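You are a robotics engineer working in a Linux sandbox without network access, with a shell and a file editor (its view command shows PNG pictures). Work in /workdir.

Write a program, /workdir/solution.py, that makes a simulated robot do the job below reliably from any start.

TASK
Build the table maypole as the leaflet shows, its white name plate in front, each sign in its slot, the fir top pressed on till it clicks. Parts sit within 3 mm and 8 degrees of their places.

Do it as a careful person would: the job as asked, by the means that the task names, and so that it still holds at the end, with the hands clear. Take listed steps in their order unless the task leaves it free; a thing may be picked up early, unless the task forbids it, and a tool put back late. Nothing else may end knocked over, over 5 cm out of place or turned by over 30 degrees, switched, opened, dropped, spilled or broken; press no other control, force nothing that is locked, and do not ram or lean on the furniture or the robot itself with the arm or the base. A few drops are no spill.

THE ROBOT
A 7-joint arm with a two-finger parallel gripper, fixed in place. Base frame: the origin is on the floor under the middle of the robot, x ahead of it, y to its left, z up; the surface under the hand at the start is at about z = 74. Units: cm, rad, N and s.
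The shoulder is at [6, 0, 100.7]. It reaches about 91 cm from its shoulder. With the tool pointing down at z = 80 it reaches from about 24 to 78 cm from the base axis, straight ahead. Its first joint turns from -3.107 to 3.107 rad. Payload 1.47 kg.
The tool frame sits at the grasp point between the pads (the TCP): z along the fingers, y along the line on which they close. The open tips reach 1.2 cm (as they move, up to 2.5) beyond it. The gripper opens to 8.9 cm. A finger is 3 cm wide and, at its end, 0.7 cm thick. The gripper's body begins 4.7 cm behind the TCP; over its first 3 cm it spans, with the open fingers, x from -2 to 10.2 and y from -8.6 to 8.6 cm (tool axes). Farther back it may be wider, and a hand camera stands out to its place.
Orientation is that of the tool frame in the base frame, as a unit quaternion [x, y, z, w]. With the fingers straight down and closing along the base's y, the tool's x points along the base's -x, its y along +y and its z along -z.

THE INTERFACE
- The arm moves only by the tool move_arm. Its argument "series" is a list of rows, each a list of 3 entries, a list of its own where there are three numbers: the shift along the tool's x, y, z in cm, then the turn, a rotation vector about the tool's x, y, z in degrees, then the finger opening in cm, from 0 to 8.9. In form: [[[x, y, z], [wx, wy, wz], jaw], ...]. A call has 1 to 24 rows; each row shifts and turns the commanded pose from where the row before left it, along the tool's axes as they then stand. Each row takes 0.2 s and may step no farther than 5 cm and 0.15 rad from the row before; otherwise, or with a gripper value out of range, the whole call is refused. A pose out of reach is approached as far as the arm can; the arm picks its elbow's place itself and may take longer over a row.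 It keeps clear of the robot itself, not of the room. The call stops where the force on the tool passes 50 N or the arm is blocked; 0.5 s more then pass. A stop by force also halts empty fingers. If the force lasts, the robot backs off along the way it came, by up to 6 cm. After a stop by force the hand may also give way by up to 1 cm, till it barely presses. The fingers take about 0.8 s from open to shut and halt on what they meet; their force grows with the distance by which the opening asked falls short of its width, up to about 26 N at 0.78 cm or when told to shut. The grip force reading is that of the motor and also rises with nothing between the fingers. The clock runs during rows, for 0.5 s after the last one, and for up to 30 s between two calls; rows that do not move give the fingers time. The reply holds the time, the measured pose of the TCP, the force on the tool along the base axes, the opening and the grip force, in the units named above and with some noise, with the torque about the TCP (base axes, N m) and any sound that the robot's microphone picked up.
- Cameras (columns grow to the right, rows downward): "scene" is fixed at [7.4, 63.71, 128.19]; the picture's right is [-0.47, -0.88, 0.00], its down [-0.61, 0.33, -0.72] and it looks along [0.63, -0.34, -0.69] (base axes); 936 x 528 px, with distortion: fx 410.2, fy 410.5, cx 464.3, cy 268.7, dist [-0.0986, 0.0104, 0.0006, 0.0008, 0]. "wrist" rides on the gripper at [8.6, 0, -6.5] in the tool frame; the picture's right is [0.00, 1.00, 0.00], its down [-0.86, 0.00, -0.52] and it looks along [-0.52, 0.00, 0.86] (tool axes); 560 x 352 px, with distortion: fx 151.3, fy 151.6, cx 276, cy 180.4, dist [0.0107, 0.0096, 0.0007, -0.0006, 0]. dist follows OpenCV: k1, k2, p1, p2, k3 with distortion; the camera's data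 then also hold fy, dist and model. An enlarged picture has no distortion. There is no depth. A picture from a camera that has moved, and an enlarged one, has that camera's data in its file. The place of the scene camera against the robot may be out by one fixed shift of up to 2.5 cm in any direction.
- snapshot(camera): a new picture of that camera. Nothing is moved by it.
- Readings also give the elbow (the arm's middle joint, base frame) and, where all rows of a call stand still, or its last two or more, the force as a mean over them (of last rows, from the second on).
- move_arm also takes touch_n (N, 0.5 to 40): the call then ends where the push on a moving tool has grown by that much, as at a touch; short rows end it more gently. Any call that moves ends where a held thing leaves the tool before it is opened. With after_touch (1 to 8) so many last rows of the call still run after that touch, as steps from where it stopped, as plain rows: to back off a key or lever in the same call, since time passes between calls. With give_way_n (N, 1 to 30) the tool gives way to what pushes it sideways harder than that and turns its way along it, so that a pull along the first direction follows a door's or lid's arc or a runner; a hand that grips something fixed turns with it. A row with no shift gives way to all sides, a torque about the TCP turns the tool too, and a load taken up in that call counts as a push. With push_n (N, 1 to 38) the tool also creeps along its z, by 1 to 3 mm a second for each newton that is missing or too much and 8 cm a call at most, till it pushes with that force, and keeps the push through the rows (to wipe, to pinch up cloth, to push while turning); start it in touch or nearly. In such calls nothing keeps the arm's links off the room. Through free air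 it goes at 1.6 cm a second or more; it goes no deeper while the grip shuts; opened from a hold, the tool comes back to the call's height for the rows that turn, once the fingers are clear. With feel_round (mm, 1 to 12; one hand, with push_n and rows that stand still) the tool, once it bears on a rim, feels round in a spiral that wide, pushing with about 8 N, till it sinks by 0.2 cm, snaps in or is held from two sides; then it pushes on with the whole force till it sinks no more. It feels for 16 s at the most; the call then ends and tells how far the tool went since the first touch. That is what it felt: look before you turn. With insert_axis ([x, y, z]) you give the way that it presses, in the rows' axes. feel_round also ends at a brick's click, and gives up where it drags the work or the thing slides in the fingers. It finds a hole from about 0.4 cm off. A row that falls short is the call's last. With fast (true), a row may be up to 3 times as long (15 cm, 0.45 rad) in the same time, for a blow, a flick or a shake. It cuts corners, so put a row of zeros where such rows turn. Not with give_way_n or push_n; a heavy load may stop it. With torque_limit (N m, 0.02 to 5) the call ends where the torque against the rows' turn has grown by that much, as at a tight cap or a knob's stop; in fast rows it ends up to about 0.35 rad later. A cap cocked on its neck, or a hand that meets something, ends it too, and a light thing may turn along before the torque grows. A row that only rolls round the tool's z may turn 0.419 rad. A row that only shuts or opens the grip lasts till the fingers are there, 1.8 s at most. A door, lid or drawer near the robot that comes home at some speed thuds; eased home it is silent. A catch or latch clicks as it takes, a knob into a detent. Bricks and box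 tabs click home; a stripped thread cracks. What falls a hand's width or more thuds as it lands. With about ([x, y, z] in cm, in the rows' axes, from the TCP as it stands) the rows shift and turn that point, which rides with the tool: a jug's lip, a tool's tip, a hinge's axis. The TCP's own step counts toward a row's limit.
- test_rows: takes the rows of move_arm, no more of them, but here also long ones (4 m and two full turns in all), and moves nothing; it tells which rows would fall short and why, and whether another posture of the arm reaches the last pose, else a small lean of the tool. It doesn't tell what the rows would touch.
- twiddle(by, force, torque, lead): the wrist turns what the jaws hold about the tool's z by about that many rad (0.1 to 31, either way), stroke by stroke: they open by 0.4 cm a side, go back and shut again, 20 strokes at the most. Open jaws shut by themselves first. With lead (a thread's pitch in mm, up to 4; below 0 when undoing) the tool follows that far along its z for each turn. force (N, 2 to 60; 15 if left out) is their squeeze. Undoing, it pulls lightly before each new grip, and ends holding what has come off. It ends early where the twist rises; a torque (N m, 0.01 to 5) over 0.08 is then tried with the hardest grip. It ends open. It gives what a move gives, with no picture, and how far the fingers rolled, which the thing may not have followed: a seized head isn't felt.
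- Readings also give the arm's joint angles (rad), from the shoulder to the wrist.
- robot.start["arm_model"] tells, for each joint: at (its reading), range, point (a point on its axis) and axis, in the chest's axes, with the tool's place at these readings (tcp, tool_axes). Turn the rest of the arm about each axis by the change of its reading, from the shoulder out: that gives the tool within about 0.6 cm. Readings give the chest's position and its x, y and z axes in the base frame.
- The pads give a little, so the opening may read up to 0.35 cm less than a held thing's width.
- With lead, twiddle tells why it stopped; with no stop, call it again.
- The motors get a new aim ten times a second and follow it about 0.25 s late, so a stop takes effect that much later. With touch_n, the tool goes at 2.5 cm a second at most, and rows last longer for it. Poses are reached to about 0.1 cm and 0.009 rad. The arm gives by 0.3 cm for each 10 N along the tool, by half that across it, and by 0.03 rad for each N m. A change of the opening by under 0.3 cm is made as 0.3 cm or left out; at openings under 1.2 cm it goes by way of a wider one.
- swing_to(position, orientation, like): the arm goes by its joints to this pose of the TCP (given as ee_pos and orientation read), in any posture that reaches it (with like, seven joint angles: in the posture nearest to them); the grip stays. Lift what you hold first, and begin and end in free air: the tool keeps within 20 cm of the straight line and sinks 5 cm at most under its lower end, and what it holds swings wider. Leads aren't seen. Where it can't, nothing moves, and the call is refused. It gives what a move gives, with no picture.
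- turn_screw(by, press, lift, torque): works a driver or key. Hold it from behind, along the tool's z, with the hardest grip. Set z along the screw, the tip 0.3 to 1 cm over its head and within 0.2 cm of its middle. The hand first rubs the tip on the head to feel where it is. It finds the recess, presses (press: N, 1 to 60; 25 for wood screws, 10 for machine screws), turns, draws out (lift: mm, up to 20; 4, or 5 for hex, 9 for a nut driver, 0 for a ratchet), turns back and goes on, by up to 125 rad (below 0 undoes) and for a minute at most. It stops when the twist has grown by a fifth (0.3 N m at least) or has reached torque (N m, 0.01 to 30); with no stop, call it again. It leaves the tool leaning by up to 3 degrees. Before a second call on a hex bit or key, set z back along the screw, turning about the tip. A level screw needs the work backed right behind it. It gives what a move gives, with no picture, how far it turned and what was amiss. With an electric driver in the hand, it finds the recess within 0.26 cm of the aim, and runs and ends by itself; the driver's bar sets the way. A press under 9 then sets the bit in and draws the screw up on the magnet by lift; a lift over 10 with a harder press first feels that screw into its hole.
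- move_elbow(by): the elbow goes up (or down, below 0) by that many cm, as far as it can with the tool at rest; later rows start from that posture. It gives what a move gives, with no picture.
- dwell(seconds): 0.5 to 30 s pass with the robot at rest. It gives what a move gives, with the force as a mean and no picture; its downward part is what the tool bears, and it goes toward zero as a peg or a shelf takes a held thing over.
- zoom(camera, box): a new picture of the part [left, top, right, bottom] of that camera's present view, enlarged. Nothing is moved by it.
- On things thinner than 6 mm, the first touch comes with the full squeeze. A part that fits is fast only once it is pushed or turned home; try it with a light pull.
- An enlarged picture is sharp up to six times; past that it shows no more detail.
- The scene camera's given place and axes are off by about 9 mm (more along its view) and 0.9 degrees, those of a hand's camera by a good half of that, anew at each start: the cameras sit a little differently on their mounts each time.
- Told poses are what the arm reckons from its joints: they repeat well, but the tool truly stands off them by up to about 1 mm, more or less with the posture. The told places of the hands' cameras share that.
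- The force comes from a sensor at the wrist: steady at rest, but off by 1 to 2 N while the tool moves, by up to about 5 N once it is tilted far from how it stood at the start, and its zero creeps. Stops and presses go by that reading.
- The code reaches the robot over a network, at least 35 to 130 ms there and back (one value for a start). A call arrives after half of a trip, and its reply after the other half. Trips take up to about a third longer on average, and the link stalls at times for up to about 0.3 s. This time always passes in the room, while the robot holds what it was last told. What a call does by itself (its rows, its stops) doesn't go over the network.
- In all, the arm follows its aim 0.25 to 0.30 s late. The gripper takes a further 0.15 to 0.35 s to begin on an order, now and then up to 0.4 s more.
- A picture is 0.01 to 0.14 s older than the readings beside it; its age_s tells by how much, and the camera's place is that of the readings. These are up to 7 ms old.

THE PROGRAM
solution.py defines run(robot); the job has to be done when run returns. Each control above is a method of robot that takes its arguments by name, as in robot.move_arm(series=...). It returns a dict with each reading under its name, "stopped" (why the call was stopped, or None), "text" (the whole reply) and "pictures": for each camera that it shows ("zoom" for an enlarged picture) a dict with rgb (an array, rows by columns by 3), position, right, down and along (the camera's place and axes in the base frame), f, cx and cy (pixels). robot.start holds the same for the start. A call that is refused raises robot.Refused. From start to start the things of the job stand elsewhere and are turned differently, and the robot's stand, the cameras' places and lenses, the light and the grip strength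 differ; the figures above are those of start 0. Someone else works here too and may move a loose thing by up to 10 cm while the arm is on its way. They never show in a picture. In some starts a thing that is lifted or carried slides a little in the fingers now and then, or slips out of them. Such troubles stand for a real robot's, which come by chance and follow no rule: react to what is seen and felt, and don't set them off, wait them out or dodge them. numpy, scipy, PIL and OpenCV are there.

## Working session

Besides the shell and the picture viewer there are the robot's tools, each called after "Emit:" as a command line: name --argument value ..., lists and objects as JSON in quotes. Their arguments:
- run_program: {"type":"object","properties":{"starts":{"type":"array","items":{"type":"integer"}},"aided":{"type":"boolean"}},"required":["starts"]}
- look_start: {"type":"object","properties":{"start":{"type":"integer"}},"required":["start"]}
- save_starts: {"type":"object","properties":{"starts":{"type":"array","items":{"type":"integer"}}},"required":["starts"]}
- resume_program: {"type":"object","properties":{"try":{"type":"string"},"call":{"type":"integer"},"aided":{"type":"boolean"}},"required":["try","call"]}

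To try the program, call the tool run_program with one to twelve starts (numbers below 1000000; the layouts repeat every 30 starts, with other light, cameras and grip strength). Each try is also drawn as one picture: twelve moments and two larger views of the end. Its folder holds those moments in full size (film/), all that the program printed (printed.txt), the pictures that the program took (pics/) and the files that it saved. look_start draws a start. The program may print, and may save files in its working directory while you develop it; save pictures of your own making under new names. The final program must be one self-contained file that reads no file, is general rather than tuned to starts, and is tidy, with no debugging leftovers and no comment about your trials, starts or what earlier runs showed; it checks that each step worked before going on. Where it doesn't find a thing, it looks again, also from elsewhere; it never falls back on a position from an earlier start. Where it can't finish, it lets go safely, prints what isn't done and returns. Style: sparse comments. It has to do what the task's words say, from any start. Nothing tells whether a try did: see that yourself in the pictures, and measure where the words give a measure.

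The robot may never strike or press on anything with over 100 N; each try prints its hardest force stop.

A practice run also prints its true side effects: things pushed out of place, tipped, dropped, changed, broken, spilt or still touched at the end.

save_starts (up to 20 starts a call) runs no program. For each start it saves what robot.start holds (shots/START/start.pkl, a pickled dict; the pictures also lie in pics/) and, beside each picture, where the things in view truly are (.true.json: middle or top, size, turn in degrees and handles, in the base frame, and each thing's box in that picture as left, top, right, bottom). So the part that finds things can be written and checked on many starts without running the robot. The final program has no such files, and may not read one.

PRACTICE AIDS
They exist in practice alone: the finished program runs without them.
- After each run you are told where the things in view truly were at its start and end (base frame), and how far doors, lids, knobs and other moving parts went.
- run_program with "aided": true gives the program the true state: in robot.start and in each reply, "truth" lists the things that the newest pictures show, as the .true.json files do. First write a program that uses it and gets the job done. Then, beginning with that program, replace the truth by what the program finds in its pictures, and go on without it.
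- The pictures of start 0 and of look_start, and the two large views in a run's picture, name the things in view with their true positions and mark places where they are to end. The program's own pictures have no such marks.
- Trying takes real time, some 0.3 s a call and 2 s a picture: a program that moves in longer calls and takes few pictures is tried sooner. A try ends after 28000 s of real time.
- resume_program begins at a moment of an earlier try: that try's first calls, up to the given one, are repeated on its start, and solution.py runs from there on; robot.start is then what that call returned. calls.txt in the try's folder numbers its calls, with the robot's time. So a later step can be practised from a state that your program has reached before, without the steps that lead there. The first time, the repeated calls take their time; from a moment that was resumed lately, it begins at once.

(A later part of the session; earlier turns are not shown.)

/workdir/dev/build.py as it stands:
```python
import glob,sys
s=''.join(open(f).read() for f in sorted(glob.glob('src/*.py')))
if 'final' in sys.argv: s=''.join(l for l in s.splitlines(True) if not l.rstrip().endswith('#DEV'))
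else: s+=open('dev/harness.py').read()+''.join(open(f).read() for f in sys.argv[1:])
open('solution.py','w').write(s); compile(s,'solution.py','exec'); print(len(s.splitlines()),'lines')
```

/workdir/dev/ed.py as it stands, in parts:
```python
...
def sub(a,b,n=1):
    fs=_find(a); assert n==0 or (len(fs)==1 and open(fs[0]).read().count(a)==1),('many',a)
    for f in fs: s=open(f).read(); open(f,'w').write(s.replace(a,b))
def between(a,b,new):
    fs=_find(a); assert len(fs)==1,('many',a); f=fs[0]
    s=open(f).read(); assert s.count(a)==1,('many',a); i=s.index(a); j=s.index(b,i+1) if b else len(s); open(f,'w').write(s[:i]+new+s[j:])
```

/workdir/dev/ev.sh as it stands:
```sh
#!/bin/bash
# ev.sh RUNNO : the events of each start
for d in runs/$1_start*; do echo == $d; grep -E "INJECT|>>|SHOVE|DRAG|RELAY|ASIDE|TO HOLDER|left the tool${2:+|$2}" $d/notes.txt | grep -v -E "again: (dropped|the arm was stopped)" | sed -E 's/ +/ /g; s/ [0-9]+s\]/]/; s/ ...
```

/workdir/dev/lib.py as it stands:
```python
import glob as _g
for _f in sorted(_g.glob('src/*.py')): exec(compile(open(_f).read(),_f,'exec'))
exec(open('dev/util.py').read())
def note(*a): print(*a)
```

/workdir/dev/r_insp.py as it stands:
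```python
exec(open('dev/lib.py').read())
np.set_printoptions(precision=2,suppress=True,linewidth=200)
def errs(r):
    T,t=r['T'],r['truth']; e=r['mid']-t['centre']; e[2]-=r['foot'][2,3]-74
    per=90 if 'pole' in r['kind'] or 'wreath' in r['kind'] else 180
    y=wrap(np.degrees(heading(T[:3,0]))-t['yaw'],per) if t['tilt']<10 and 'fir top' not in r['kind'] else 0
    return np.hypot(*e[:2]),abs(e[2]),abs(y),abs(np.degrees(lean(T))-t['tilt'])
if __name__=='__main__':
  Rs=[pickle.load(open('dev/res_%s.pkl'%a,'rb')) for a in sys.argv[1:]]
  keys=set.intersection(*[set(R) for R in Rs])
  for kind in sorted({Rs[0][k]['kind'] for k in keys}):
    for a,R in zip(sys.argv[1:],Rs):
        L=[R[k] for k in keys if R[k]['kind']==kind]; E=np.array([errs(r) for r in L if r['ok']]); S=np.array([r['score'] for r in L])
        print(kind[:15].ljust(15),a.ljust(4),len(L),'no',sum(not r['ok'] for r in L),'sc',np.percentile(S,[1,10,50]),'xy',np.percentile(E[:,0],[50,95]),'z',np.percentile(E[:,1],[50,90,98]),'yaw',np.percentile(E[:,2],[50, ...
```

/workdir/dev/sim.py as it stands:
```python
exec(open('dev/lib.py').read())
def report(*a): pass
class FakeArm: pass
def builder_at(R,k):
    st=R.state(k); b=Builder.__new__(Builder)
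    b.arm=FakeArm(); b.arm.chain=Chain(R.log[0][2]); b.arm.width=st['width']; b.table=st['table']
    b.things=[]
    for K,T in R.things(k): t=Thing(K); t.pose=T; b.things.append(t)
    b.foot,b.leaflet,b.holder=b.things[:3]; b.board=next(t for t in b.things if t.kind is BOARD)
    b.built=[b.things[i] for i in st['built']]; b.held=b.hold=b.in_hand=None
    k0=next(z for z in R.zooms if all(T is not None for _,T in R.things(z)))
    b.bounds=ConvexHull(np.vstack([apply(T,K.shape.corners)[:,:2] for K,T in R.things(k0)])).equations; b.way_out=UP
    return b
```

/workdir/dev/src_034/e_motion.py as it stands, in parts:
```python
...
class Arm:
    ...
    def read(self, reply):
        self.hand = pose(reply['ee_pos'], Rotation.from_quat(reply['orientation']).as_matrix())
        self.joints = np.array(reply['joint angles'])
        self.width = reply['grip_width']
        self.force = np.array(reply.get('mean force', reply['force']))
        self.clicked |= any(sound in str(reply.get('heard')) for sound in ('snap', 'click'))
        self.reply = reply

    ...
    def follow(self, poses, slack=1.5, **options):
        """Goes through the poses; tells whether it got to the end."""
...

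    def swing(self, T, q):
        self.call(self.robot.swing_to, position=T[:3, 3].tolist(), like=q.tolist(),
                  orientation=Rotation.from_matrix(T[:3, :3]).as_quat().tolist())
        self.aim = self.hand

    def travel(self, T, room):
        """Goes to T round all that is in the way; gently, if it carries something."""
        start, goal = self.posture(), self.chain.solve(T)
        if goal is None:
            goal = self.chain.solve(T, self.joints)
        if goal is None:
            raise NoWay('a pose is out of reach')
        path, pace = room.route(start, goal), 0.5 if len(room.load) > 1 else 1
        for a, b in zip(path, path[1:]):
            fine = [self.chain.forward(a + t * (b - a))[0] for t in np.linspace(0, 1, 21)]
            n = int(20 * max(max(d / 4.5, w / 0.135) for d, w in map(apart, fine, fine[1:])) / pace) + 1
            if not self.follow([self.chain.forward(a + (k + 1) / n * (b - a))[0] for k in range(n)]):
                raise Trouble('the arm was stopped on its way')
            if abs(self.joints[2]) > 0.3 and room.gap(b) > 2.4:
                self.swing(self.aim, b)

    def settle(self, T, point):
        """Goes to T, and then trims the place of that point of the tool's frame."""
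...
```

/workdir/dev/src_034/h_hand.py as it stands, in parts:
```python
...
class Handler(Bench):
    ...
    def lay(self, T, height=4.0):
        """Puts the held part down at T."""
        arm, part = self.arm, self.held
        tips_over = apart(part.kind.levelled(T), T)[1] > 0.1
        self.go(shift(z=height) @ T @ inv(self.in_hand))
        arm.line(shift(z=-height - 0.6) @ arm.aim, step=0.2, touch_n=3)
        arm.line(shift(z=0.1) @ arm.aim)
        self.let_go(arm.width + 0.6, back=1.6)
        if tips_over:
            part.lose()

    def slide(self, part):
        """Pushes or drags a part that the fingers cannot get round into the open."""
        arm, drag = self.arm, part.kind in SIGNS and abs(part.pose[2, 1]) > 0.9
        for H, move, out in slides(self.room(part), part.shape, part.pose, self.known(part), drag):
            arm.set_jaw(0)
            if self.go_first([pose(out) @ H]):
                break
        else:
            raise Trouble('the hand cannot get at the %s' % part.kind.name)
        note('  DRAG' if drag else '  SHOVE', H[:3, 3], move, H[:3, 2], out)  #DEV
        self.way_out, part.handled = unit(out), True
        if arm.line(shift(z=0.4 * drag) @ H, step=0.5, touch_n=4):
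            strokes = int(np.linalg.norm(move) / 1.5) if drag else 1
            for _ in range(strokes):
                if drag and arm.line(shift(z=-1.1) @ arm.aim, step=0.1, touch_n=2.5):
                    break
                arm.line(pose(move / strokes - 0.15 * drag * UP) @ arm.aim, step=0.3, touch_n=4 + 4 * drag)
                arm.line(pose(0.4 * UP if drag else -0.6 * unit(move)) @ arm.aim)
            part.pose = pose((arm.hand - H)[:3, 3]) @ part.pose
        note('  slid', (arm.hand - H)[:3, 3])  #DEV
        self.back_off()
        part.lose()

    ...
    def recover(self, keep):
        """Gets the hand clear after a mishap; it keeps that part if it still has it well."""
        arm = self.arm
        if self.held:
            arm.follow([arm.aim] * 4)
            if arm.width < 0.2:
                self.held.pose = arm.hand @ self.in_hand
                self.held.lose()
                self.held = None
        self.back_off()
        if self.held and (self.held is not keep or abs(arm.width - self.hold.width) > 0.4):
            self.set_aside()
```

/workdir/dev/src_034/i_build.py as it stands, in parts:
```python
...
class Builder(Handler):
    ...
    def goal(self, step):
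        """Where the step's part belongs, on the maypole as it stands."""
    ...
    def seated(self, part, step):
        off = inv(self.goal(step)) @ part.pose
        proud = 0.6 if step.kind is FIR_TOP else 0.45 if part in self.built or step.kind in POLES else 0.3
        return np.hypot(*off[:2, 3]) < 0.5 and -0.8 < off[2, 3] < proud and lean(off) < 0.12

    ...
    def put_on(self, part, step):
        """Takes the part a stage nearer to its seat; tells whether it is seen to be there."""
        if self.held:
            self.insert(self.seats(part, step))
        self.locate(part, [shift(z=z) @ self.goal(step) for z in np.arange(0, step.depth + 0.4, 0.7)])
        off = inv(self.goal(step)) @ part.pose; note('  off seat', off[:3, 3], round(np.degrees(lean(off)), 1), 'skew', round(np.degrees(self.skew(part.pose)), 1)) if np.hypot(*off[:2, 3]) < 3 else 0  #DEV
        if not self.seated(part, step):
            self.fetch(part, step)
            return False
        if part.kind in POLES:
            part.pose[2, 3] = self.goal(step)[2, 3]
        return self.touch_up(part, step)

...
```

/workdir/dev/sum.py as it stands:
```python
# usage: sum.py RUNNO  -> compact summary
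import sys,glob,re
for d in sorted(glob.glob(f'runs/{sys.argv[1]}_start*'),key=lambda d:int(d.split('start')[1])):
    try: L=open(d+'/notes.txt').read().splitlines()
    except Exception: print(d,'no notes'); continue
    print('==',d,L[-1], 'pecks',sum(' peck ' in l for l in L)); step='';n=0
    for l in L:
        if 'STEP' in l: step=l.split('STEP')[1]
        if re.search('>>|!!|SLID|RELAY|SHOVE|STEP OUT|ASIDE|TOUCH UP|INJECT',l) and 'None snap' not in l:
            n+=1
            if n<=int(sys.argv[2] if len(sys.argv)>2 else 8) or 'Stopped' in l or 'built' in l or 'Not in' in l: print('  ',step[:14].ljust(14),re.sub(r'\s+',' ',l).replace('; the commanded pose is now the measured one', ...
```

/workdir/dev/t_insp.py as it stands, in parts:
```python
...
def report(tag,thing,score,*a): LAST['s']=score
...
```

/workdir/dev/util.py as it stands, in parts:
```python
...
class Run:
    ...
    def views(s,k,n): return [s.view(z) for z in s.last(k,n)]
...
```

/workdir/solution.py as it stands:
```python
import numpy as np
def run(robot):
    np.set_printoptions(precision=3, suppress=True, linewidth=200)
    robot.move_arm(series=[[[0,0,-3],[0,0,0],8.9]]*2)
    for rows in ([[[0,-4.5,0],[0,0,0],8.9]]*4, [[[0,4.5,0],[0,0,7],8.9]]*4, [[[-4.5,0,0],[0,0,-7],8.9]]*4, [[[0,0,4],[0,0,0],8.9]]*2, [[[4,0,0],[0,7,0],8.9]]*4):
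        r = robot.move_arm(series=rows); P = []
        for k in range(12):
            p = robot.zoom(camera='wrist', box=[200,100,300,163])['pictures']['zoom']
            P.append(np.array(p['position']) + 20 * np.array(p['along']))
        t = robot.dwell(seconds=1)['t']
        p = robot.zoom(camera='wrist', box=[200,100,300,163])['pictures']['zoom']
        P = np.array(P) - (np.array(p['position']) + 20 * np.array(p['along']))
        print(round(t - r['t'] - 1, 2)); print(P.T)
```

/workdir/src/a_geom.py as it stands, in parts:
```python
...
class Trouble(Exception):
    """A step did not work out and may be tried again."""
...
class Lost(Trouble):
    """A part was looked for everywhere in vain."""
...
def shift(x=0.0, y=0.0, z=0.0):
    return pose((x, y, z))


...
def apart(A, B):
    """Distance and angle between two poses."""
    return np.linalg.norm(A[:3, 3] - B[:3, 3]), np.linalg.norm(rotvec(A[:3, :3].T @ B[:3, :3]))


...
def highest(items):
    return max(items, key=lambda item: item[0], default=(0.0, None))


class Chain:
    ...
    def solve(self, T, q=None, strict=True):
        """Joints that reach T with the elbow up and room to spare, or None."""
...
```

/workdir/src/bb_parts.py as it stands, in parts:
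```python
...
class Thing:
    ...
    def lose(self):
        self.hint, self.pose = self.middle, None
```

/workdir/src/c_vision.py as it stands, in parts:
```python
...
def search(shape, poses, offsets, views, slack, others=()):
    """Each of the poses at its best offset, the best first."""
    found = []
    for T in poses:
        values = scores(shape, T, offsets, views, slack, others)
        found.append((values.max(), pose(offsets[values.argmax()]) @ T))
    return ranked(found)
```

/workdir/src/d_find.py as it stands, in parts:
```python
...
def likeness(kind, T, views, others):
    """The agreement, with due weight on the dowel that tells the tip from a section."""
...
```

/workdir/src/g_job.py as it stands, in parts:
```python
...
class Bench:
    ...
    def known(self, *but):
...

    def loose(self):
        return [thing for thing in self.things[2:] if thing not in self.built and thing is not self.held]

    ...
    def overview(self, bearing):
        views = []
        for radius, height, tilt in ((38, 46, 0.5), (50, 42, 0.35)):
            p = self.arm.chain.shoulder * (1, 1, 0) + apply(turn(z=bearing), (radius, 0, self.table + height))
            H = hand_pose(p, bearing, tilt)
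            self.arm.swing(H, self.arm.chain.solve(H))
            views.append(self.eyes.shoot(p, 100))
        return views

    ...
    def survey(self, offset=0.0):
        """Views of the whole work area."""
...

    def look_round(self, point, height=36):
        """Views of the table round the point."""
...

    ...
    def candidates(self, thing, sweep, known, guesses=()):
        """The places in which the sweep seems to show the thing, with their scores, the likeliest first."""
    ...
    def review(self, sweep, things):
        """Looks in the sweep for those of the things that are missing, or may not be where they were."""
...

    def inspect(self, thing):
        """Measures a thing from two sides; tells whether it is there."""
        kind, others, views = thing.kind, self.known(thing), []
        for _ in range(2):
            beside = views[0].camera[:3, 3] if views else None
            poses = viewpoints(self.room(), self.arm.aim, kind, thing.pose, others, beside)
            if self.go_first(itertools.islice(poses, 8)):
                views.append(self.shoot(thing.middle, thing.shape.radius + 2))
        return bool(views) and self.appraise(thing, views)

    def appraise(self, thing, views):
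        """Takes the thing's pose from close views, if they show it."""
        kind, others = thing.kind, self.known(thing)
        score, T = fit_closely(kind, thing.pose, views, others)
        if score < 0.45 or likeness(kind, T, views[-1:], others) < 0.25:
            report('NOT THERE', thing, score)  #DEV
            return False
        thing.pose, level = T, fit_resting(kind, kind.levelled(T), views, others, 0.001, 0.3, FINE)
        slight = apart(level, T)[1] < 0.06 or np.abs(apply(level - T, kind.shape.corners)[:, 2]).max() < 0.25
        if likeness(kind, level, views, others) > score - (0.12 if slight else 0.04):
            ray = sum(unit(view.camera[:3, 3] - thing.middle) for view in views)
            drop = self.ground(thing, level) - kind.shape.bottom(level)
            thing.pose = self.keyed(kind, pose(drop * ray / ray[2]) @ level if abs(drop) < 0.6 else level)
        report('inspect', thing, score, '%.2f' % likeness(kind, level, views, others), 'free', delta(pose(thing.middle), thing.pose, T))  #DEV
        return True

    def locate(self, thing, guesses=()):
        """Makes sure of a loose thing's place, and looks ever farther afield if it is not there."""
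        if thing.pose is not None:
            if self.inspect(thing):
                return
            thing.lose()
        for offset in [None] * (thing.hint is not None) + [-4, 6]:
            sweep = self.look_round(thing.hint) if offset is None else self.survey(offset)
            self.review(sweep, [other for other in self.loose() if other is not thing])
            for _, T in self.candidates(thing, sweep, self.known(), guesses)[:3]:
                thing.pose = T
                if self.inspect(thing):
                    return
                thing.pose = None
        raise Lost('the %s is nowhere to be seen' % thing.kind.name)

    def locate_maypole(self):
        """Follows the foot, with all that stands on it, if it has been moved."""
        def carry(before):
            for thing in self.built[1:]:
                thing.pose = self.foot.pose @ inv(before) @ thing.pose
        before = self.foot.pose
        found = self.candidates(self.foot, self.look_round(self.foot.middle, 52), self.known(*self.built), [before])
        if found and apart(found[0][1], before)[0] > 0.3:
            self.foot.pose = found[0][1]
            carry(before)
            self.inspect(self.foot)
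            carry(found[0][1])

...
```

Emit:
run_program --starts '[30,41]' --aided true

```text
start 30: the program ran to its end; ended at 25 s after 76 calls; force stops 0; side effects: none; picture: runs/035_start30/film.png
truly, at the start (base frame, cm): striped pole section middle [21.5, 80.0, 78.2], turned 86.0 degrees; long cross arm middle [26.3, 59.0, 74.6], turned 107.0 degrees; striped pole section middle [16.0, 52.2, 78.2], turned 22.0 degrees; short cross arm middle [16.4, 43.6, 74.6], turned -76.0 degrees; striped pole tip middle [37.4, 63.7, 81.4], turned -43.0 degrees; blue stein sign middle [53.8, 17.1, 77.0], turned -34.0 degrees; yellow skep sign middle [44.6, 15.6, 77.0], turned -34.0 degrees; white heart sign middle [59.4, 13.3, 77.0], turned -34.0 degrees; green fir sign middle [55.8, 8.0, 77.0], turned -34.0 degrees; red bell sign middle [50.2, 11.8, 77.0], turned -34.0 degrees; black flower sign middle [48.2, 20.9, 77.0], turned -34.0 degrees; large wreath middle [56.8, 33.8, 75.4], turned -154.0 degrees; small wreath middle [68.0, 15.1, 75.4], turned -121.0 degrees; little fir top middle [76.7, 24.9, 75.3], turned 128.0 degrees; sign holder middle [52.0, 14.4, 74.8], turned -34.0 degrees
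truly, at the end (base frame, cm): striped pole section middle [21.5, 80.0, 78.2], turned 86.0 degrees; long cross arm middle [26.3, 59.0, 74.6], turned 107.0 degrees; striped pole section middle [16.0, 52.2, 78.2], turned 22.0 degrees; short cross arm middle [16.4, 43.6, 74.6], turned -76.0 degrees; striped pole tip middle [37.4, 63.7, 81.4], turned -43.0 degrees; blue stein sign middle [53.8, 17.1, 77.0], turned -34.0 degrees; yellow skep sign middle [44.6, 15.6, 77.0], turned -34.0 degrees; white heart sign middle [59.4, 13.3, 77.0], turned -34.0 degrees; green fir sign middle [55.8, 8.0, 77.0], turned -34.0 degrees; red bell sign middle [50.2, 11.8, 77.0], turned -34.0 degrees; black flower sign middle [48.2, 20.9, 77.0], turned -34.0 degrees; large wreath middle [56.8, 33.8, 75.4], turned -154.0 degrees; small wreath middle [68.0, 15.1, 75.4], turned -121.0 degrees; little fir top middle [76.7, 24.9, 75.3], turned 128.0 degrees; sign holder middle [52.0, 14.4, 74.8], turned -34.0 degrees
1.8
[[-0.004 -0.004 -0.004 -0.002 -0.002 -0.002 -0.002  0.     0.     0.     0.     0.   ]
 [ 0.004  0.004  0.006  0.006 -0.002  0.     0.     0.     0.     0.002  0.002  0.002]
 [-0.002 -0.002 -0.002 -0.002 -0.002 -0.002  0.     0.     0.     0.01   0.01   0.   ]]
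1.8
[[-0.002 -0.002 -0.002 -0.002 -0.002  0.     0.     0.     0.     0.     0.01   0.   ]
 [-0.008 -0.01  -0.01  -0.01  -0.01   0.     0.     0.    -0.002 -0.002 -0.002 -0.002]
 [-0.012 -0.012 -0.012 -0.012 -0.012 -0.012  0.     0.     0.     0.     0.     0.   ]]
1.7
[[-0.006 -0.01  -0.01   0.     0.     0.     0.     0.     0.     0.     0.     0.   ]
 [-0.024  0.     0.012  0.012  0.012  0.002  0.     0.     0.     0.002  0.     0.   ]
 [ 0.012  0.     0.     0.     0.     0.     0.     0.     0.     0.     0.     0.   ]]
1.8
[[-0.004 -0.004 -0.002 -0.002  0.     0.     0.     0.002  0.002  0.002  0.002  0.   ]
 [ 0.     0.     0.     0.     0.     0.     0.     0.     0.     0.     0.     0.   ]
 [-0.014 -0.012 -0.012 -0.012 -0.01   0.     0.     0.     0.     0.01   0.01   0.01 ]]
1.8
[[ 0.048  0.04   0.    -0.016 -0.01  -0.012 -0.002 -0.002 -0.002 -0.002 -0.002 -0.002]
 [ 0.018  0.018  0.004  0.004  0.002  0.002  0.     0.     0.     0.     0.     0.   ]
 [-0.048  0.002  0.01   0.01   0.01   0.01   0.01   0.01   0.01   0.     0.     0.   ]]

start 41: the program ran to its end; ended at 25 s after 76 calls; force stops 0; side effects: none; picture: runs/035_start41/film.png
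truly, at the start (base frame, cm): striped pole section middle [21.3, 37.8, 78.2], turned -175.0 degrees; long cross arm middle [10.2, 53.9, 74.6], turned 131.0 degrees; striped pole section middle [29.7, 70.6, 78.2], turned 73.0 degrees; short cross arm middle [40.2, 53.5, 74.6], turned 42.0 degrees; striped pole tip middle [24.8, 58.4, 81.4], turned -20.0 degrees; blue stein sign middle [58.2, 12.3, 77.0], turned -28.0 degrees; yellow skep sign middle [49.2, 9.8, 77.0], turned -28.0 degrees; white heart sign middle [64.3, 9.2, 77.0], turned -28.0 degrees; green fir sign middle [61.3, 3.5, 77.0], turned -28.0 degrees; red bell sign middle [55.3, 6.6, 77.0], turned -28.0 degrees; black flower sign middle [52.2, 15.5, 77.0], turned -28.0 degrees; large wreath middle [58.4, 38.7, 75.4], turned -135.0 degrees; small wreath middle [66.7, 20.7, 75.4], turned 3.0 degrees; little fir top middle [68.9, 0.5, 76.8], turned -27.0 degrees; peg board middle [24.8, 58.4, 75.2], turned -20.0 degrees; maypole foot middle [41.0, 35.4, 76.1], turned -45.0 degrees
truly, at the end (base frame, cm): striped pole section middle [21.3, 37.8, 78.2], turned -175.0 degrees; long cross arm middle [10.2, 53.9, 74.6], turned 131.0 degrees; striped pole section middle [29.7, 70.6, 78.2], turned 73.0 degrees; short cross arm middle [40.2, 53.5, 74.6], turned 42.0 degrees; striped pole tip middle [24.8, 58.4, 81.4], turned -20.0 degrees; blue stein sign middle [58.2, 12.3, 77.0], turned -28.0 degrees; yellow skep sign middle [49.2, 9.8, 77.0], turned -28.0 degrees; white heart sign middle [64.3, 9.2, 77.0], turned -28.0 degrees; green fir sign middle [61.3, 3.5, 77.0], turned -28.0 degrees; red bell sign middle [55.3, 6.6, 77.0], turned -28.0 degrees; black flower sign middle [52.2, 15.5, 77.0], turned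 -28.0 degrees; large wreath middle [58.4, 38.7, 75.4], turned -135.0 degrees; small wreath middle [66.7, 20.7, 75.4], turned 3.0 degrees; little fir top middle [68.9, 0.5, 76.8], turned -27.0 degrees; peg board middle [24.8, 58.4, 75.2], turned -20.0 degrees; maypole foot middle [41.0, 35.4, 76.1], turned -45.0 degrees
2.2
[[ 0.     0.002  0.002  0.002  0.     0.     0.     0.01   0.01   0.     0.     0.   ]
 [-0.018 -0.01  -0.008  0.     0.    -0.002  0.008  0.008  0.008  0.008  0.008  0.008]
 [-0.02   0.002  0.     0.     0.     0.01   0.01   0.     0.     0.     0.     0.   ]]
2.2
[[-0.004  0.008  0.004 -0.002  0.     0.01   0.01   0.01   0.01   0.     0.     0.01 ]
 [ 0.022  0.022 -0.002 -0.012  0.004  0.006  0.002  0.002  0.     0.     0.     0.   ]
 [-0.05   0.03   0.     0.01   0.008 -0.002  0.    -0.01  -0.01  -0.01  -0.01  -0.01 ]]
2.2
[[ 0.086  0.068  0.036  0.01   0.002  0.002 -0.008 -0.01   0.     0.     0.     0.   ]
 [-0.018  0.    -0.016  0.002  0.002  0.002  0.002  0.002  0.     0.     0.     0.   ]
 [-0.004  0.002  0.008  0.01   0.     0.     0.01   0.01   0.01   0.01   0.01   0.   ]]
2.2
[[-0.018 -0.006  0.008 -0.002  0.     0.     0.     0.     0.01   0.     0.01   0.01 ]
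 [-0.02  -0.002  0.002 -0.002  0.     0.002  0.002  0.002  0.002  0.002  0.     0.   ]
 [-0.09  -0.042 -0.03  -0.02  -0.01   0.002  0.002  0.002  0.002  0.002  0.002  0.002]]
2.3
[[-0.04  -0.03  -0.014 -0.006 -0.004 -0.004 -0.002 -0.002 -0.002 -0.002 -0.002 -0.002]
 [-0.01  -0.008 -0.008 -0.008  0.     0.     0.     0.     0.     0.     0.     0.   ]
 [ 0.     0.01   0.01   0.008  0.     0.     0.     0.     0.     0.     0.     0.   ]]
```

```bash
cd /workdir && cat dev/ed.py && python3 - <<'E'
exec(open('dev/ed.py').read())
sub('''    def swing(self, T, q):
''','''    def rest(self):
        """Lets the arm and the fingers come to a standstill."""
        self.follow([self.aim] * 3)

    def swing(self, T, q):
''')
sub('''                self.swing(self.aim, b)
''','''                self.swing(self.aim, b)
        self.rest()
''')
sub('''            arm.follow([arm.aim] * 4)
''','''            arm.rest()
''')
sub('''            self.arm.swing(H, self.arm.chain.solve(H))
''','''            self.arm.swing(H, self.arm.chain.solve(H))
            self.arm.rest()
''')
sub('''    def inspect(self, thing):
''','''    def inspect(self, thing, least=0.45):
''')
sub('''self.appraise(thing, views)

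    def appraise(self, thing, views):
        """Takes the thing's pose from close views, if they show it."""''','''self.appraise(thing, views, least)

    def appraise(self, thing, views, least):
        """Takes the thing's pose from close views, if they show it with at least that likeness."""''')
sub('''        if score < 0.45 or likeness(kind, T, views[-1:], others) < 0.25:''','''        if score < least or likeness(kind, T, views[-1:], others) < 0.25:''')
sub('''        for offset in [None] * (thing.hint is not None) + [-4, 6]:''','''        for offset, least in [(None, 0.55)] * (thing.hint is not None) + [(-4, 0.55), (6, 0.45)]:''')
sub('''                thing.pose = T
                if self.inspect(thing):''','''                thing.pose = T
                if self.inspect(thing, least):''')
sub('''        self.locate(part, [shift(z=z) @ self.goal(step) for z in np.arange(0, step.depth + 0.4, 0.7)])
''','''        guesses = [shift(z=z) @ self.goal(step) for z in np.arange(0, step.depth + 0.4, 0.7)]
        self.locate(part, guesses)
        if part in self.built and not self.seated(part, step) and apart(part.pose, guesses[0])[0] < 1.5:
            part.pose = guesses[0]  # it gets a second look before it is pulled off again
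            self.locate(part, guesses)
''')
E
python3 dev/r_insp.py new 2>&1 | cut -c1-110; python3 dev/r_insp.py rec2 2>&1 | cut -c1-110; grep -n "appraise\|\.inspect" dev/*.py | grep -v "^dev/src" | head
```

```text
import glob as _gl
def _find(a):
    fs=[f for f in sorted(_gl.glob('/workdir/src/*.py')) if a in open(f).read()]
    assert fs,('not found',a)
    return fs
def sub(a,b,n=1):
    fs=_find(a); assert n==0 or (len(fs)==1 and open(fs[0]).read().count(a)==1),('many',a)
    for f in fs: s=open(f).read(); open(f,'w').write(s.replace(a,b))
def between(a,b,new):
    fs=_find(a); assert len(fs)==1,('many',a); f=fs[0]
    s=open(f).read(); assert s.count(a)==1,('many',a); i=s.index(a); j=s.index(b,i+1) if b else len(s); open(f,'w').write(s[:i]+new+s[j:])
black flower si new  35 no 0 sc [0.6  0.63 0.75] xy [0.08 0.17] z [0.02 0.14 0.24] yaw [0.2 0.9 2. ] tilt [0.5
blue stein sign new  34 no 0 sc [0.67 0.8  0.88] xy [0.07 0.15] z [0.02 0.06 0.08] yaw [0.3 1.  1.8] tilt [0.7
green fir sign  new  51 no 2 sc [0.49 0.61 0.86] xy [ 0.09 20.24] z [0.02 0.11 3.69] yaw [0.1 0.8 1.7] tilt [ 
red bell sign   new  23 no 0 sc [0.72 0.73 0.85] xy [0.08 0.15] z [0.02 0.06 0.07] yaw [0.4 1.  1.8] tilt [0. 
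white heart sig new  41 no 0 sc [0.62 0.76 0.86] xy [0.07 0.13] z [0.02 0.07 0.11] yaw [0.3 1.4 1.6] tilt [0. 
yellow skep sig new  29 no 0 sc [0.66 0.8  0.87] xy [0.09 0.18] z [0.02 0.07 0.09] yaw [0.4 1.1 2.3] tilt [0. 
pole section    rec2 114 no 0 sc [0.66 0.7  0.79] xy [0.06 0.12] z [0.05 0.09 0.11] yaw [0.7 1.9 2.9] tilt [0.
pole tip        rec2 62 no 1 sc [0.59 0.77 0.83] xy [0.07 0.15] z [0.01 0.09 0.1 ] yaw [ 0.4  5.4 13.5] tilt [
dev/final_027.py:1544:            if self.inspect(thing):
dev/final_027.py:1552:                if self.inspect(thing):
dev/final_027.py:1567:            self.inspect(self.foot)
dev/final_027.py:1873:        before, there = part.pose, self.inspect(part)
dev/keep.py:1413:            if self.inspect(thing):
dev/keep.py:1421:                if self.inspect(thing):
dev/keep.py:1436:            self.inspect(self.foot)
dev/keep.py:1674:        before, there = part.pose, self.inspect(part)
dev/t_insp.py:10:    ok=b.appraise(part,V)
dev/v_insp.py:5:    b,part,V,t=case(glob.glob('dev/insp/*%s*'%n)[0]); ok=b.appraise(part,V); print(n,ok,part.middle.round(2),t['centre'],t['tilt'],[round(likeness(part.kind,part.pose,[v],b.known(part)),2) for v in V])
```

```bash
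cd /workdir && grep -n -A6 "^def highest\|^def ranked" src/*.py && python3 - <<'E'
exec(open('dev/ed.py').read())
sub('''    def inspect(self, thing, least=0.45):
        """Measures a thing from two sides; tells whether it is there."""
''','''    def inspect(self, thing):
        """Measures a thing from two sides; gives its likeness, or 0 if it is not there."""
''')
sub('''return bool(views) and self.appraise(thing, views, least)

    def appraise(self, thing, views, least):
        """Takes the thing's pose from close views, if they show it with at least that likeness."""''','''return self.appraise(thing, views) if views else 0

    def appraise(self, thing, views):
        """Takes the thing's pose from close views, if they show it."""''')
sub('''        if score < least or likeness(kind, T, views[-1:], others) < 0.25:
            report('NOT THERE', thing, score)  #DEV
            return False
''','''        if score < 0.45 or likeness(kind, T, views[-1:], others) < 0.25:
            report('NOT THERE', thing, score)  #DEV
            return 0
''')
sub('''thing.pose, T))  #DEV
        return True
''','''thing.pose, T))  #DEV
        return score
''')
between('''        for offset, least in [(None, 0.55)]''','''    def locate_maypole''','''        found = []
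        for offset in [None] * (thing.hint is not None) + [-4, 6]:
            sweep = self.look_round(thing.hint) if offset is None else self.survey(offset)
            self.review(sweep, [other for other in self.loose() if other is not thing])
            for _, thing.pose in self.candidates(thing, sweep, self.known(), guesses)[:3]:
                found.append((self.inspect(thing), thing.pose))
                if found[-1][0] > 0.55:
                    return
                thing.pose = None
        if not highest(found)[0]:
            raise Lost('the %s is nowhere to be seen' % thing.kind.name)
        thing.pose = highest(found)[1]

''')
sub('''for _, thing.pose in self.candidates(thing, sweep, self.known(), guesses)[:3]:
''','''for _, T in self.candidates(thing, sweep, self.known(), guesses)[:3]:
                thing.pose = T
''')
sub('''        else:
            raise Trouble('the hand cannot get at''','''        else:
            part.lose()
            raise Trouble('the hand cannot get at''')
E
python3 dev/build.py && cat dev/t_search.py | head -40
```

```text
src/a_geom.py:129:def ranked(items):
src/a_geom.py-130-    """The items by the score that each begins with, the highest first."""
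src/a_geom.py-131-    return sorted(items, key=lambda item: -item[0])
src/a_geom.py-132-
src/a_geom.py-133-
src/a_geom.py:134:def highest(items):
src/a_geom.py-135-    return max(items, key=lambda item: item[0], default=(0.0, None))
src/a_geom.py-136-
src/a_geom.py-137-
src/a_geom.py-138-class Chain:
src/a_geom.py-139-    """Kinematics of the arm."""
src/a_geom.py-140-
2289 lines
import os; os.environ['OMP_NUM_THREADS']=os.environ['OPENBLAS_NUM_THREADS']='1'
exec(open('dev/sim.py').read())
def note(*a): pass
cv2.setNumThreads(1)
RS={}
def setup(f):
    D=pickle.load(open(f,'rb'))
    if D['run'] not in RS: RS.clear(); RS[D['run']]=Run(D['run'])
    R=RS[D['run']]; st=R.state(D['k']); b=builder_at(R,D['k']); V=[]
    for p,png in D['pics']:
        pic=dict(p,rgb=cv2.imdecode(np.frombuffer(png,np.uint8),1)[:,:,::-1].copy())
        V.append(View(pic,told(pic)@inv(st['told']),st['mount'],st['tc'],st['width']))
    part=b.things[D['i']]; part.hint=np.array(D['hint']); part.handled=True
    return D,b,part,Sweep(V,np.array(D['centre']),28)
def one(f):
    D,b,part,sw=setup(f); t=time.time()
    C=b.candidates(part,sw,b.known()); c=np.array(D['truth']['centre'])
    d=[np.linalg.norm(apply(T,part.shape.middle)-c) for _,T in C]
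    good=[k for k,x in enumerate(d) if x<(1.6 if part.kind is TIP else 1.0) and abs((np.degrees(lean(C[k][1]))-D['truth']['tilt']+90)%180-90)<25]
    r=good[0] if good else -1
    return r,'%s %s rank %d %s truth %s tilt %s hint %.0f | %s %.0fs'%(f[9:-4],part.kind.name,r,'%.2f'%C[r][0] if good else '',np.round(apply(inv(b.foot.pose),c),1),D['truth']['tilt'],np.linalg.norm((c-part.hint)[:2]),' '.join('%.2f@%.1f/%.0f'%(a,x,np.degrees(lean(T))) for (a,T),x in list(zip(C,d))[:3]),time.time()-t),(C[r][0] if good else 0)
if __name__=='__main__' and 'all' in sys.argv:
    import multiprocessing as mp
    with mp.Pool(2) as P: out=P.map(one,sorted(glob.glob('dev/data/*.pkl')),chunksize=8)
    for r,s,a in out:
        if r!=0 or a<0.5: print(s)
    print(len(out),'first',sum(r==0 for r,_,_ in out),'missed',sum(r<0 for r,_,_ in out))
```

Emit:
run_program --starts '[61,63,65,67,69,72]' --aided true

```text
start 61: the program ran to its end; ended at 1519 s after 1061 calls; force stops 0; side effects: none; picture: runs/036_start61/film.png
truly, at the start (base frame, cm): striped pole section middle [9.8, 70.4, 78.2], turned -20.0 degrees; long cross arm middle [1.8, 50.5, 74.6], turned 153.0 degrees; striped pole section middle [11.5, 40.2, 78.2], turned -98.0 degrees; short cross arm middle [13.8, 53.9, 74.6], turned -8.0 degrees; striped pole tip middle [27.8, 58.2, 81.4], turned -51.0 degrees; blue stein sign middle [49.4, 8.8, 77.0], turned -51.0 degrees; yellow skep sign middle [40.1, 10.0, 77.0], turned -51.0 degrees; white heart sign middle [53.6, 3.5, 77.0], turned -51.0 degrees; green fir sign middle [48.7, -0.5, 77.0], turned -51.0 degrees; red bell sign middle [44.4, 4.8, 77.0], turned -51.0 degrees; black flower sign middle [45.1, 14.1, 77.0], turned -51.0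 degrees; large wreath middle [47.0, 27.8, 75.4], turned -87.0 degrees; small wreath middle [62.3, 26.2, 75.4], turned -89.0 degrees; little fir top middle [65.5, 16.4, 76.8], turned -15.0 degrees; sign holder middle [46.9, 6.8, 74.8], turned -51.0 degrees; maypole foot middle [33.9, 35.4, 76.1], turned -45.0 degrees
truly, at the end (base frame, cm): striped pole section middle [34.0, 35.4, 80.6], turned -45.0 degrees; long cross arm middle [34.0, 35.4, 82.5], turned 134.0 degrees; striped pole section middle [34.0, 35.4, 87.3], turned -136.0 degrees; short cross arm middle [34.0, 35.4, 89.2], turned 136.0 degrees; striped pole tip middle [34.0, 35.4, 96.0], turned -49.0 degrees; blue stein sign middle [27.7, 41.8, 84.5], turned -45.0 degrees; yellow skep sign middle [30.8, 38.6, 84.5], turned -45.0 degrees; white heart sign middle [37.2, 32.0, 84.5], turned -46.0 degrees; green fir sign middle [40.2, 28.9, 84.5], turned -45.0 degrees; red bell sign middle [30.7, 38.6, 91.2], turned -43.0 degrees; black flower sign middle [37.2, 32.2, 91.2], turned -45.0 degrees; large wreath middle [34.0, 35.4, 96.7], turned -46.0 degrees; small wreath middle [34.0, 35.4, 99.5], turned -40.0 degrees; little fir top middle [34.0, 35.4, 103.8], turned 24.0 degrees

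start 63: the program ran to its end; ended at 1837 s after 1353 calls; force stops 0; side effects: none; picture: runs/036_start63/film.png
truly, at the start (base frame, cm): striped pole section middle [11.6, 53.2, 78.2], turned -109.0 degrees; long cross arm middle [23.6, 33.8, 74.6], turned -43.0 degrees; striped pole section middle [8.3, 61.7, 78.2], turned 158.0 degrees; short cross arm middle [5.5, 53.4, 74.6], turned -39.0 degrees; striped pole tip middle [24.7, 55.4, 81.4], turned -65.0 degrees; blue stein sign middle [45.2, 19.6, 77.0], turned -44.0 degrees; yellow skep sign middle [35.9, 19.8, 77.0], turned -44.0 degrees; white heart sign middle [50.1, 14.9, 77.0], turned -44.0 degrees; green fir sign middle [45.6, 10.3, 77.0], turned -44.0 degrees; red bell sign middle [40.8, 15.1, 77.0], turned -44.0 degrees; black flower sign middle [40.3, 24.4, 77.0], turned -44.0 degrees; large wreath middle [54.3, 34.1, 75.4], turned -143.0 degrees; small wreath middle [69.4, 7.7, 75.4], turned 110.0 degrees; little fir top middle [71.3, 24.3, 75.3], turned 8.0 degrees; maypole foot middle [37.5, 38.9, 76.1], turned -45.0 degrees; peg board middle [24.7, 55.4, 75.2], turned -65.0 degrees
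truly, at the end (base frame, cm): striped pole section middle [37.5, 38.9, 80.6], turned -134.0 degrees; long cross arm middle [37.5, 38.9, 82.5], turned -45.0 degrees; striped pole section middle [37.5, 38.9, 87.3], turned 135.0 degrees; short cross arm middle [37.4, 38.9, 89.2], turned -46.0 degrees; striped pole tip middle [37.5, 38.9, 96.0], turned -44.0 degrees; blue stein sign middle [31.2, 45.2, 84.5], turned -45.0 degrees; yellow skep sign middle [34.3, 42.1, 84.5], turned -45.0 degrees; white heart sign middle [40.8, 35.6, 84.5], turned -47.0 degrees; green fir sign middle [43.9, 32.6, 84.5], turned -45.0 degrees; red bell sign middle [34.3, 42.2, 91.2], turned -46.0 degrees; black flower sign middle [40.7, 35.7, 91.2], turned -45.0 degrees; large wreath middle [37.6, 38.9, 96.7], turned -135.0 degrees; small wreath middle [37.6, 38.9, 99.5], turned 134.0 degrees; little fir top middle [37.5, 38.9, 103.8], turned 141.0 degrees

start 65: the program ran to its end; ended at 1468 s after 1032 calls; force stops 0; side effects: none; picture: runs/036_start65/film.png
truly, at the start (base frame, cm): striped pole section middle [18.4, 43.1, 78.2], turned 87.0 degrees; long cross arm middle [26.7, 76.0, 74.6], turned -43.0 degrees; striped pole section middle [13.4, 53.7, 78.2], turned 4.0 degrees; short cross arm middle [9.1, 47.8, 74.6], turned 106.0 degrees; striped pole tip middle [21.3, 64.0, 81.4], turned -26.0 degrees; blue stein sign middle [49.5, 23.8, 77.0], turned -18.0 degrees; yellow skep sign middle [41.0, 19.9, 77.0], turned -18.0 degrees; white heart sign middle [55.9, 21.7, 77.0], turned -18.0 degrees; green fir sign middle [53.9, 15.6, 77.0], turned -18.0 degrees; red bell sign middle [47.5, 17.8, 77.0], turned -18.0 degrees; black flower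 sign middle [43.0, 26.0, 77.0], turned -18.0 degrees; large wreath middle [43.1, 54.7, 75.4], turned 136.0 degrees; small wreath middle [26.0, 28.1, 75.4], turned 46.0 degrees; little fir top middle [63.5, 35.5, 76.8], turned -18.0 degrees; sign holder middle [48.5, 20.8, 74.8], turned -18.0 degrees; maypole foot middle [30.4, 46.0, 76.1], turned -45.0 degrees
truly, at the end (base frame, cm): striped pole section middle [30.4, 45.9, 80.6], turned 45.0 degrees; long cross arm middle [30.4, 46.0, 82.5], turned 134.0 degrees; striped pole section middle [30.4, 45.9, 87.3], turned -45.0 degrees; short cross arm middle [30.4, 45.9, 89.2], turned 135.0 degrees; striped pole tip middle [30.4, 46.0, 96.0], turned -45.0 degrees; blue stein sign middle [24.2, 52.4, 84.5], turned -45.0 degrees; yellow skep sign middle [27.2, 49.2, 84.5], turned -45.0 degrees; white heart sign middle [33.6, 42.7, 84.5], turned -46.0 degrees; green fir sign middle [36.8, 39.5, 84.5], turned -46.0 degrees; red bell sign middle [27.2, 49.2, 91.2], turned -44.0 degrees; black flower sign middle [33.8, 42.7, 91.2], turned -45.0 degrees; large wreath middle [30.5, 45.9, 96.7], turned -136.0 degrees; small wreath middle [30.4, 46.0, 99.5], turned 41.0 degrees; little fir top middle [30.4, 46.0, 103.8], turned 32.0 degrees

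start 67: the program ran to its end; ended at 1758 s after 1223 calls; force stops 0; side effects: none; picture: runs/036_start67/film.png
truly, at the start (base frame, cm): striped pole section middle [13.4, 49.4, 78.2], turned -144.0 degrees; long cross arm middle [10.2, 60.2, 74.6], turned 69.0 degrees; striped pole section middle [32.9, 73.0, 78.2], turned -89.0 degrees; short cross arm middle [25.2, 50.4, 74.6], turned 58.0 degrees; striped pole tip middle [23.7, 70.1, 81.4], turned -39.0 degrees; blue stein sign middle [59.3, 27.4, 77.0], turned -77.0 degrees; yellow skep sign middle [51.6, 32.7, 77.0], turned -77.0 degrees; white heart sign middle [60.8, 20.8, 77.0], turned -77.0 degrees; green fir sign middle [54.5, 19.4, 77.0], turned -77.0 degrees; red bell sign middle [53.0, 26.0, 77.0], turned -77.0 degrees; black flower sign middle [57.8, 34.1, 77.0], turned -77.0 degrees; large wreath middle [85.3, 33.1, 75.4], turned -14.0 degrees; small wreath middle [60.0, 44.7, 75.4], turned -171.0 degrees; little fir top middle [74.8, 21.5, 76.8], turned -30.0 degrees; maypole foot middle [41.0, 42.4, 76.1], turned -45.0 degrees; peg board middle [23.7, 70.1, 75.2], turned -39.0 degrees
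truly, at the end (base frame, cm): striped pole section middle [41.0, 42.4, 87.3], turned -134.0 degrees; long cross arm middle [41.0, 42.5, 82.5], turned 135.0 degrees; striped pole section middle [41.0, 42.4, 80.6], turned -45.0 degrees; short cross arm middle [41.0, 42.4, 89.2], turned 136.0 degrees; striped pole tip middle [41.0, 42.4, 96.0], turned -42.0 degrees; blue stein sign middle [34.7, 48.9, 84.5], turned -45.0 degrees; yellow skep sign middle [37.7, 45.7, 84.5], turned -45.0 degrees; white heart sign middle [44.2, 39.2, 84.5], turned -45.0 degrees; green fir sign middle [47.3, 36.1, 84.5], turned -45.0 degrees; red bell sign middle [37.7, 45.6, 91.2], turned -44.0 degrees; black flower sign middle [44.3, 39.2, 91.2], turned -45.0 degrees; large wreath middle [41.0, 42.5, 96.7], turned -55.0 degrees; small wreath middle [41.1, 42.4, 99.5], turned -139.0 degrees; little fir top middle [41.0, 42.4, 103.8], turned 9.0 degrees

start 69: the program ran to its end; ended at 1433 s after 1066 calls; force stops 0; side effects: none; picture: runs/036_start69/film.png
truly, at the start (base frame, cm): striped pole section middle [28.7, 69.9, 78.2], turned 80.0 degrees; long cross arm middle [25.5, 36.4, 74.6], turned -48.0 degrees; striped pole section middle [16.8, 74.8, 78.2], turned -39.0 degrees; short cross arm middle [12.6, 59.6, 74.6], turned 167.0 degrees; striped pole tip middle [25.4, 65.1, 81.4], turned -45.0 degrees; blue stein sign middle [46.0, 17.5, 77.0], turned -51.0 degrees; yellow skep sign middle [36.8, 18.8, 77.0], turned -51.0 degrees; white heart sign middle [50.3, 12.2, 77.0], turned -51.0 degrees; green fir sign middle [45.3, 8.2, 77.0], turned -51.0 degrees; red bell sign middle [41.1, 13.5, 77.0], turned -51.0 degrees; black flower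 sign middle [41.8, 22.8, 77.0], turned -51.0 degrees; large wreath middle [54.4, 33.7, 75.4], turned -80.0 degrees; small wreath middle [63.3, 2.9, 75.4], turned 179.0 degrees; little fir top middle [71.3, 32.1, 75.3], turned 154.0 degrees; maypole foot middle [37.5, 38.9, 76.1], turned -45.0 degrees; peg board middle [25.4, 65.1, 75.2], turned -45.0 degrees
truly, at the end (base frame, cm): striped pole section middle [37.5, 39.0, 87.3], turned 45.0 degrees; long cross arm middle [37.5, 38.9, 82.5], turned -45.0 degrees; striped pole section middle [37.5, 38.9, 80.6], turned -45.0 degrees; short cross arm middle [37.5, 39.0, 89.2], turned 136.0 degrees; striped pole tip middle [37.5, 39.0, 96.0], turned -45.0 degrees; blue stein sign middle [31.1, 45.3, 84.5], turned -44.0 degrees; yellow skep sign middle [34.2, 42.2, 84.5], turned -43.0 degrees; white heart sign middle [40.7, 35.7, 84.5], turned -46.0 degrees; green fir sign middle [43.9, 32.7, 84.5], turned -45.0 degrees; red bell sign middle [34.2, 42.3, 91.2], turned -44.0 degrees; black flower sign middle [40.7, 35.8, 91.2], turned -45.0 degrees; large wreath middle [37.4, 39.0, 96.7], turned -44.0 degrees; small wreath middle [37.5, 39.0, 99.5], turned -135.0 degrees; little fir top middle [37.5, 39.0, 103.8], turned 124.0 degrees

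start 72: the program ran to its end; ended at 1445 s after 1044 calls; force stops 0; side effects: none; picture: runs/036_start72/film.png
truly, at the start (base frame, cm): striped pole section middle [1.9, 50.4, 78.2], turned 164.0 degrees; long cross arm middle [8.2, 50.4, 74.6], turned -47.0 degrees; striped pole section middle [10.1, 48.5, 79.4], turned -6.0 degrees; short cross arm middle [17.2, 50.7, 74.6], turned -29.0 degrees; striped pole tip middle [24.8, 63.5, 81.4], turned -56.0 degrees; blue stein sign middle [51.1, 19.9, 77.0], turned -50.0 degrees; yellow skep sign middle [41.9, 21.1, 77.0], turned -50.0 degrees; white heart sign middle [55.5, 14.7, 77.0], turned -50.0 degrees; green fir sign middle [50.5, 10.6, 77.0], turned -50.0 degrees; red bell sign middle [46.2, 15.8, 77.0], turned -50.0 degrees; black flower sign middle [46.8, 25.1, 77.0], turned -50.0 degrees; large wreath middle [59.0, 28.7, 75.4], turned 125.0 degrees; small wreath middle [44.9, 45.2, 75.4], turned -13.0 degrees; little fir top middle [78.0, 20.9, 76.8], turned -73.0 degrees; maypole foot middle [33.9, 35.4, 76.1], turned -45.0 degrees; peg board middle [24.8, 63.5, 75.2], turned -56.0 degrees
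truly, at the end (base frame, cm): striped pole section middle [33.9, 35.4, 87.3], turned 135.0 degrees; long cross arm middle [33.9, 35.4, 82.5], turned -45.0 degrees; striped pole section middle [33.9, 35.4, 80.6], turned -45.0 degrees; short cross arm middle [33.9, 35.4, 89.2], turned -45.0 degrees; striped pole tip middle [34.0, 35.4, 96.0], turned -45.0 degrees; blue stein sign middle [27.5, 41.7, 84.5], turned -45.0 degrees; yellow skep sign middle [30.7, 38.7, 84.5], turned -44.0 degrees; white heart sign middle [37.2, 32.2, 84.5], turned -45.0 degrees; green fir sign middle [40.3, 29.1, 84.5], turned -45.0 degrees; red bell sign middle [30.7, 38.6, 91.2], turned -45.0 degrees; black flower sign middle [37.1, 32.1, 91.2], turned -45.0 degrees; large wreath middle [34.0, 35.4, 96.7], turned 135.0 degrees; small wreath middle [34.0, 35.4, 99.5], turned 45.0 degrees; little fir top middle [34.0, 35.4, 103.8], turned -43.0 degrees
```

```bash
cd /workdir; python3 dev/judge.py 036; dev/ev.sh 036; python3 dev/sum.py 036 | cut -c1-200; cp -r src dev/src_036
```

```text
036_start61 | stein 0.17 | small wr 5.00 | section low 0.00
036_start63 | large wr 0.10 | heart 2.00 | section low 0.00
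036_start65 | stein 0.17 | small wr 4.00 | section low 0.00
036_start67 | stein 0.15 | large wr 10.00 | section low 0.00
036_start69 | fir sign 0.17 | skep 2.00 | section low 0.00
036_start72 | pole tip 0.10 | skep 1.00 | section low 0.00
== runs/036_start61
[363] !! SLIP None [48.54, -.51, 83.18] .0
[363] >> the green fir sign is not in the fingers as it should be
[844] >> the small wreath is no longer where it was
[1058] >> The maypole is built.
== runs/036_start63
[76] RELAY [63.94 20.07 76.61] 1.98 3.6 [0. 0. 6.04]
[136] >> the pole section slid in the fingers
[412] !! SLIP None [45.07, 20.35, 91.25] .0
[431] RELAY [19.63 43.11 74.33] 1.57 3.4 [0. 0. 6.]
[482] TO HOLDER [0. 3.2 .5]
[489] !! SLIP thud [49.1, 24.57, 96.68] .0
[519] DRAG [47.49 34.4 77.31] [.18 -1.99 0.] [-.6 .12 -.79] [6.34 -1.28 8.27]
[547] DRAG [47.63 32.37 77.35] [3.81 -8.16 0.] [-.48 .23 -.85] [5.03 -2.45 8.88]
[604] TO HOLDER [0. 3.2 .5]
[775] >> the short cross arm is no longer where it was
[1351] >> The maypole is built.
== runs/036_start65
[126] RELAY [51.61 36.04 74.02] 1.49e-08 2.0 [0. 0. 6.]
[342] >> the blue stein sign slid in the fingers
[1030] >> The maypole is built.
== runs/036_start67
[79] RELAY [16.02 55.53 74.29] 1.57 3.4 [0. 0. 6.]
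[230] >> the yellow skep sign is no longer where it was
[260] RELAY [11.83 61.82 74.3] 1.57 3.4 [0. 0. 6.]
[283] !! SLIP None [15.14, 60.23, 84.55] .0
[314] !! SLIP None [14.56, 60.15, 79.54] 1.12
[315] >> the yellow skep sign is not in the fingers as it should be
[650] >> the short cross arm slid in the fingers
[1103] >> the fir top slid in the fingers
[1221] >> Not in place: large wreath.
== runs/036_start69
[262] >> the white heart sign slid in the fingers
[512] >> the fingers met something at the short cross arm
[1064] >> The maypole is built.
== runs/036_start72
[130] >> the long cross arm is no longer where it was
[1042] >> The maypole is built.
== runs/036_start61 [1060 1519s] cpu 251 pecks 15
    green fir sig [363 530s] !! move_arm stopped in row 9: the held thing left the tool None [48.54, -0.51, 83.18] 0.0
    green fir sig [363 530s] >> Trying again: the green fir sign is not in the fingers as it should be
    small wreath  [844 1202s] >> Trying again: the small wreath is no longer where it was
    MEND black fl [1058 1513s] >> The maypole is built.
== runs/036_start63 [1353 1837s] cpu 294 pecks 15
    OUT fir top   [69 78s] STEP OUT fir top
    OUT fir top   [76 117s] RELAY [63.94 20.07 76.61] 1.9850000000003032 3.6 [0. 0. 6.04]
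    pole section  [136 195s] in hand pole section 0.72 [37.51 38.84 85.05] lean 0 yaw -134.7 err [ 0.01 -0.06 0.05] yaw -135.0 tilt 0 SLID [0.57 0.72 0.67] (-0.00 0.01 0.33|-0.0 0.1 -0.0)
    pole section  [136 195s] >> Trying again: the pole section slid in the fingers
    white heart s [303 408s] in hand white heart sign 0.78 [50.16 14.86 81.73] lean 0 yaw -43.7 err [ 0.06 -0.04 0.13] yaw -44.0 tilt 0 SLID [0.78 0.75 0.7 ] (0.02 0.02 0.23|0.0 -0.2 -0.2)
    green fir sig [412 542s] !! move_arm stopped in row 6: the held thing left the tool None [45.07, 20.35, 91.25] 0.0
    green fir sig [412 542s] >> Trying again: the arm was stopped on its way
    green fir sig [431 566s] RELAY [19.63 43.11 74.33] 1.5707963267966913 3.4 [0. 0. 6.]
    MEND black fl [1351 1832s] >> The maypole is built.
== runs/036_start65 [1032 1468s] cpu 246 pecks 14
    long cross ar [126 199s] RELAY [51.61 36.04 74.02] 1.4901161193847656e-08 2.0 [0. 0. 6.]
    blue stein si [342 507s] in hand blue stein sign 0.69 [24.06 52.33 88.24] lean 0 yaw -45.3 err [0.06 0.03 0.04] yaw -44.0 tilt 1 SLID [0.6 0.69] (0.00 -0.02 0.46|0.1 -0.0 0.4)
    blue stein si [342 507s] >> Trying again: the blue stein sign slid in the fingers
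    MEND black fl [1030 1462s] >> The maypole is built.
== runs/036_start67 [1223 1758s] cpu 276 pecks 14
    OUT yellow sk [71 88s] STEP OUT yellow skep sign
    OUT yellow sk [79 127s] RELAY [16.02 55.53 74.29] 1.5707963267948968 3.4 [0. 0. 6.]
    yellow skep s [230 366s] >> Trying again: the yellow skep sign is no longer where it was
    yellow skep s [260 410s] RELAY [11.83 61.82 74.3 ] 1.5707963267995821 3.4 [0. 0. 6.]
    yellow skep s [283 444s] !! move_arm stopped in row 17: the held thing left the tool None [15.14, 60.23, 84.55] 0.0
    yellow skep s [283 444s] >> Trying again: the arm was stopped on its way
    yellow skep s [314 485s] !! move_arm stopped in row 7: the held thing left the tool None [14.56, 60.15, 79.54] 1.12
    yellow skep s [315 486s] >> Trying again: the yellow skep sign is not in the fingers as it should be
    MEND black fl [1221 1753s] >> Not in place: large wreath.
== runs/036_start69 [1066 1433s] cpu 250 pecks 14
    white heart s [262 353s] in hand white heart sign 0.75 [40.72 35.67 88.28] lean 0 yaw -45.1 err [ 0.02 -0.03 -0.02] yaw -45.0 tilt 0 SLID [0.38 0.75 0.7 ] (0.00 0.00 0.32|0.0 -0.0 -0.2)
    white heart s [262 353s] >> Trying again: the white heart sign slid in the fingers
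    short cross a [512 674s] >> Trying again: the fingers met something at the short cross arm
    MEND black fl [1064 1427s] >> The maypole is built.
== runs/036_start72 [1044 1445s] cpu 271 pecks 15
    long cross ar [130 195s] >> Trying again: the long cross arm is no longer where it was
    MEND black fl [1042 1439s] >> The maypole is built.
```

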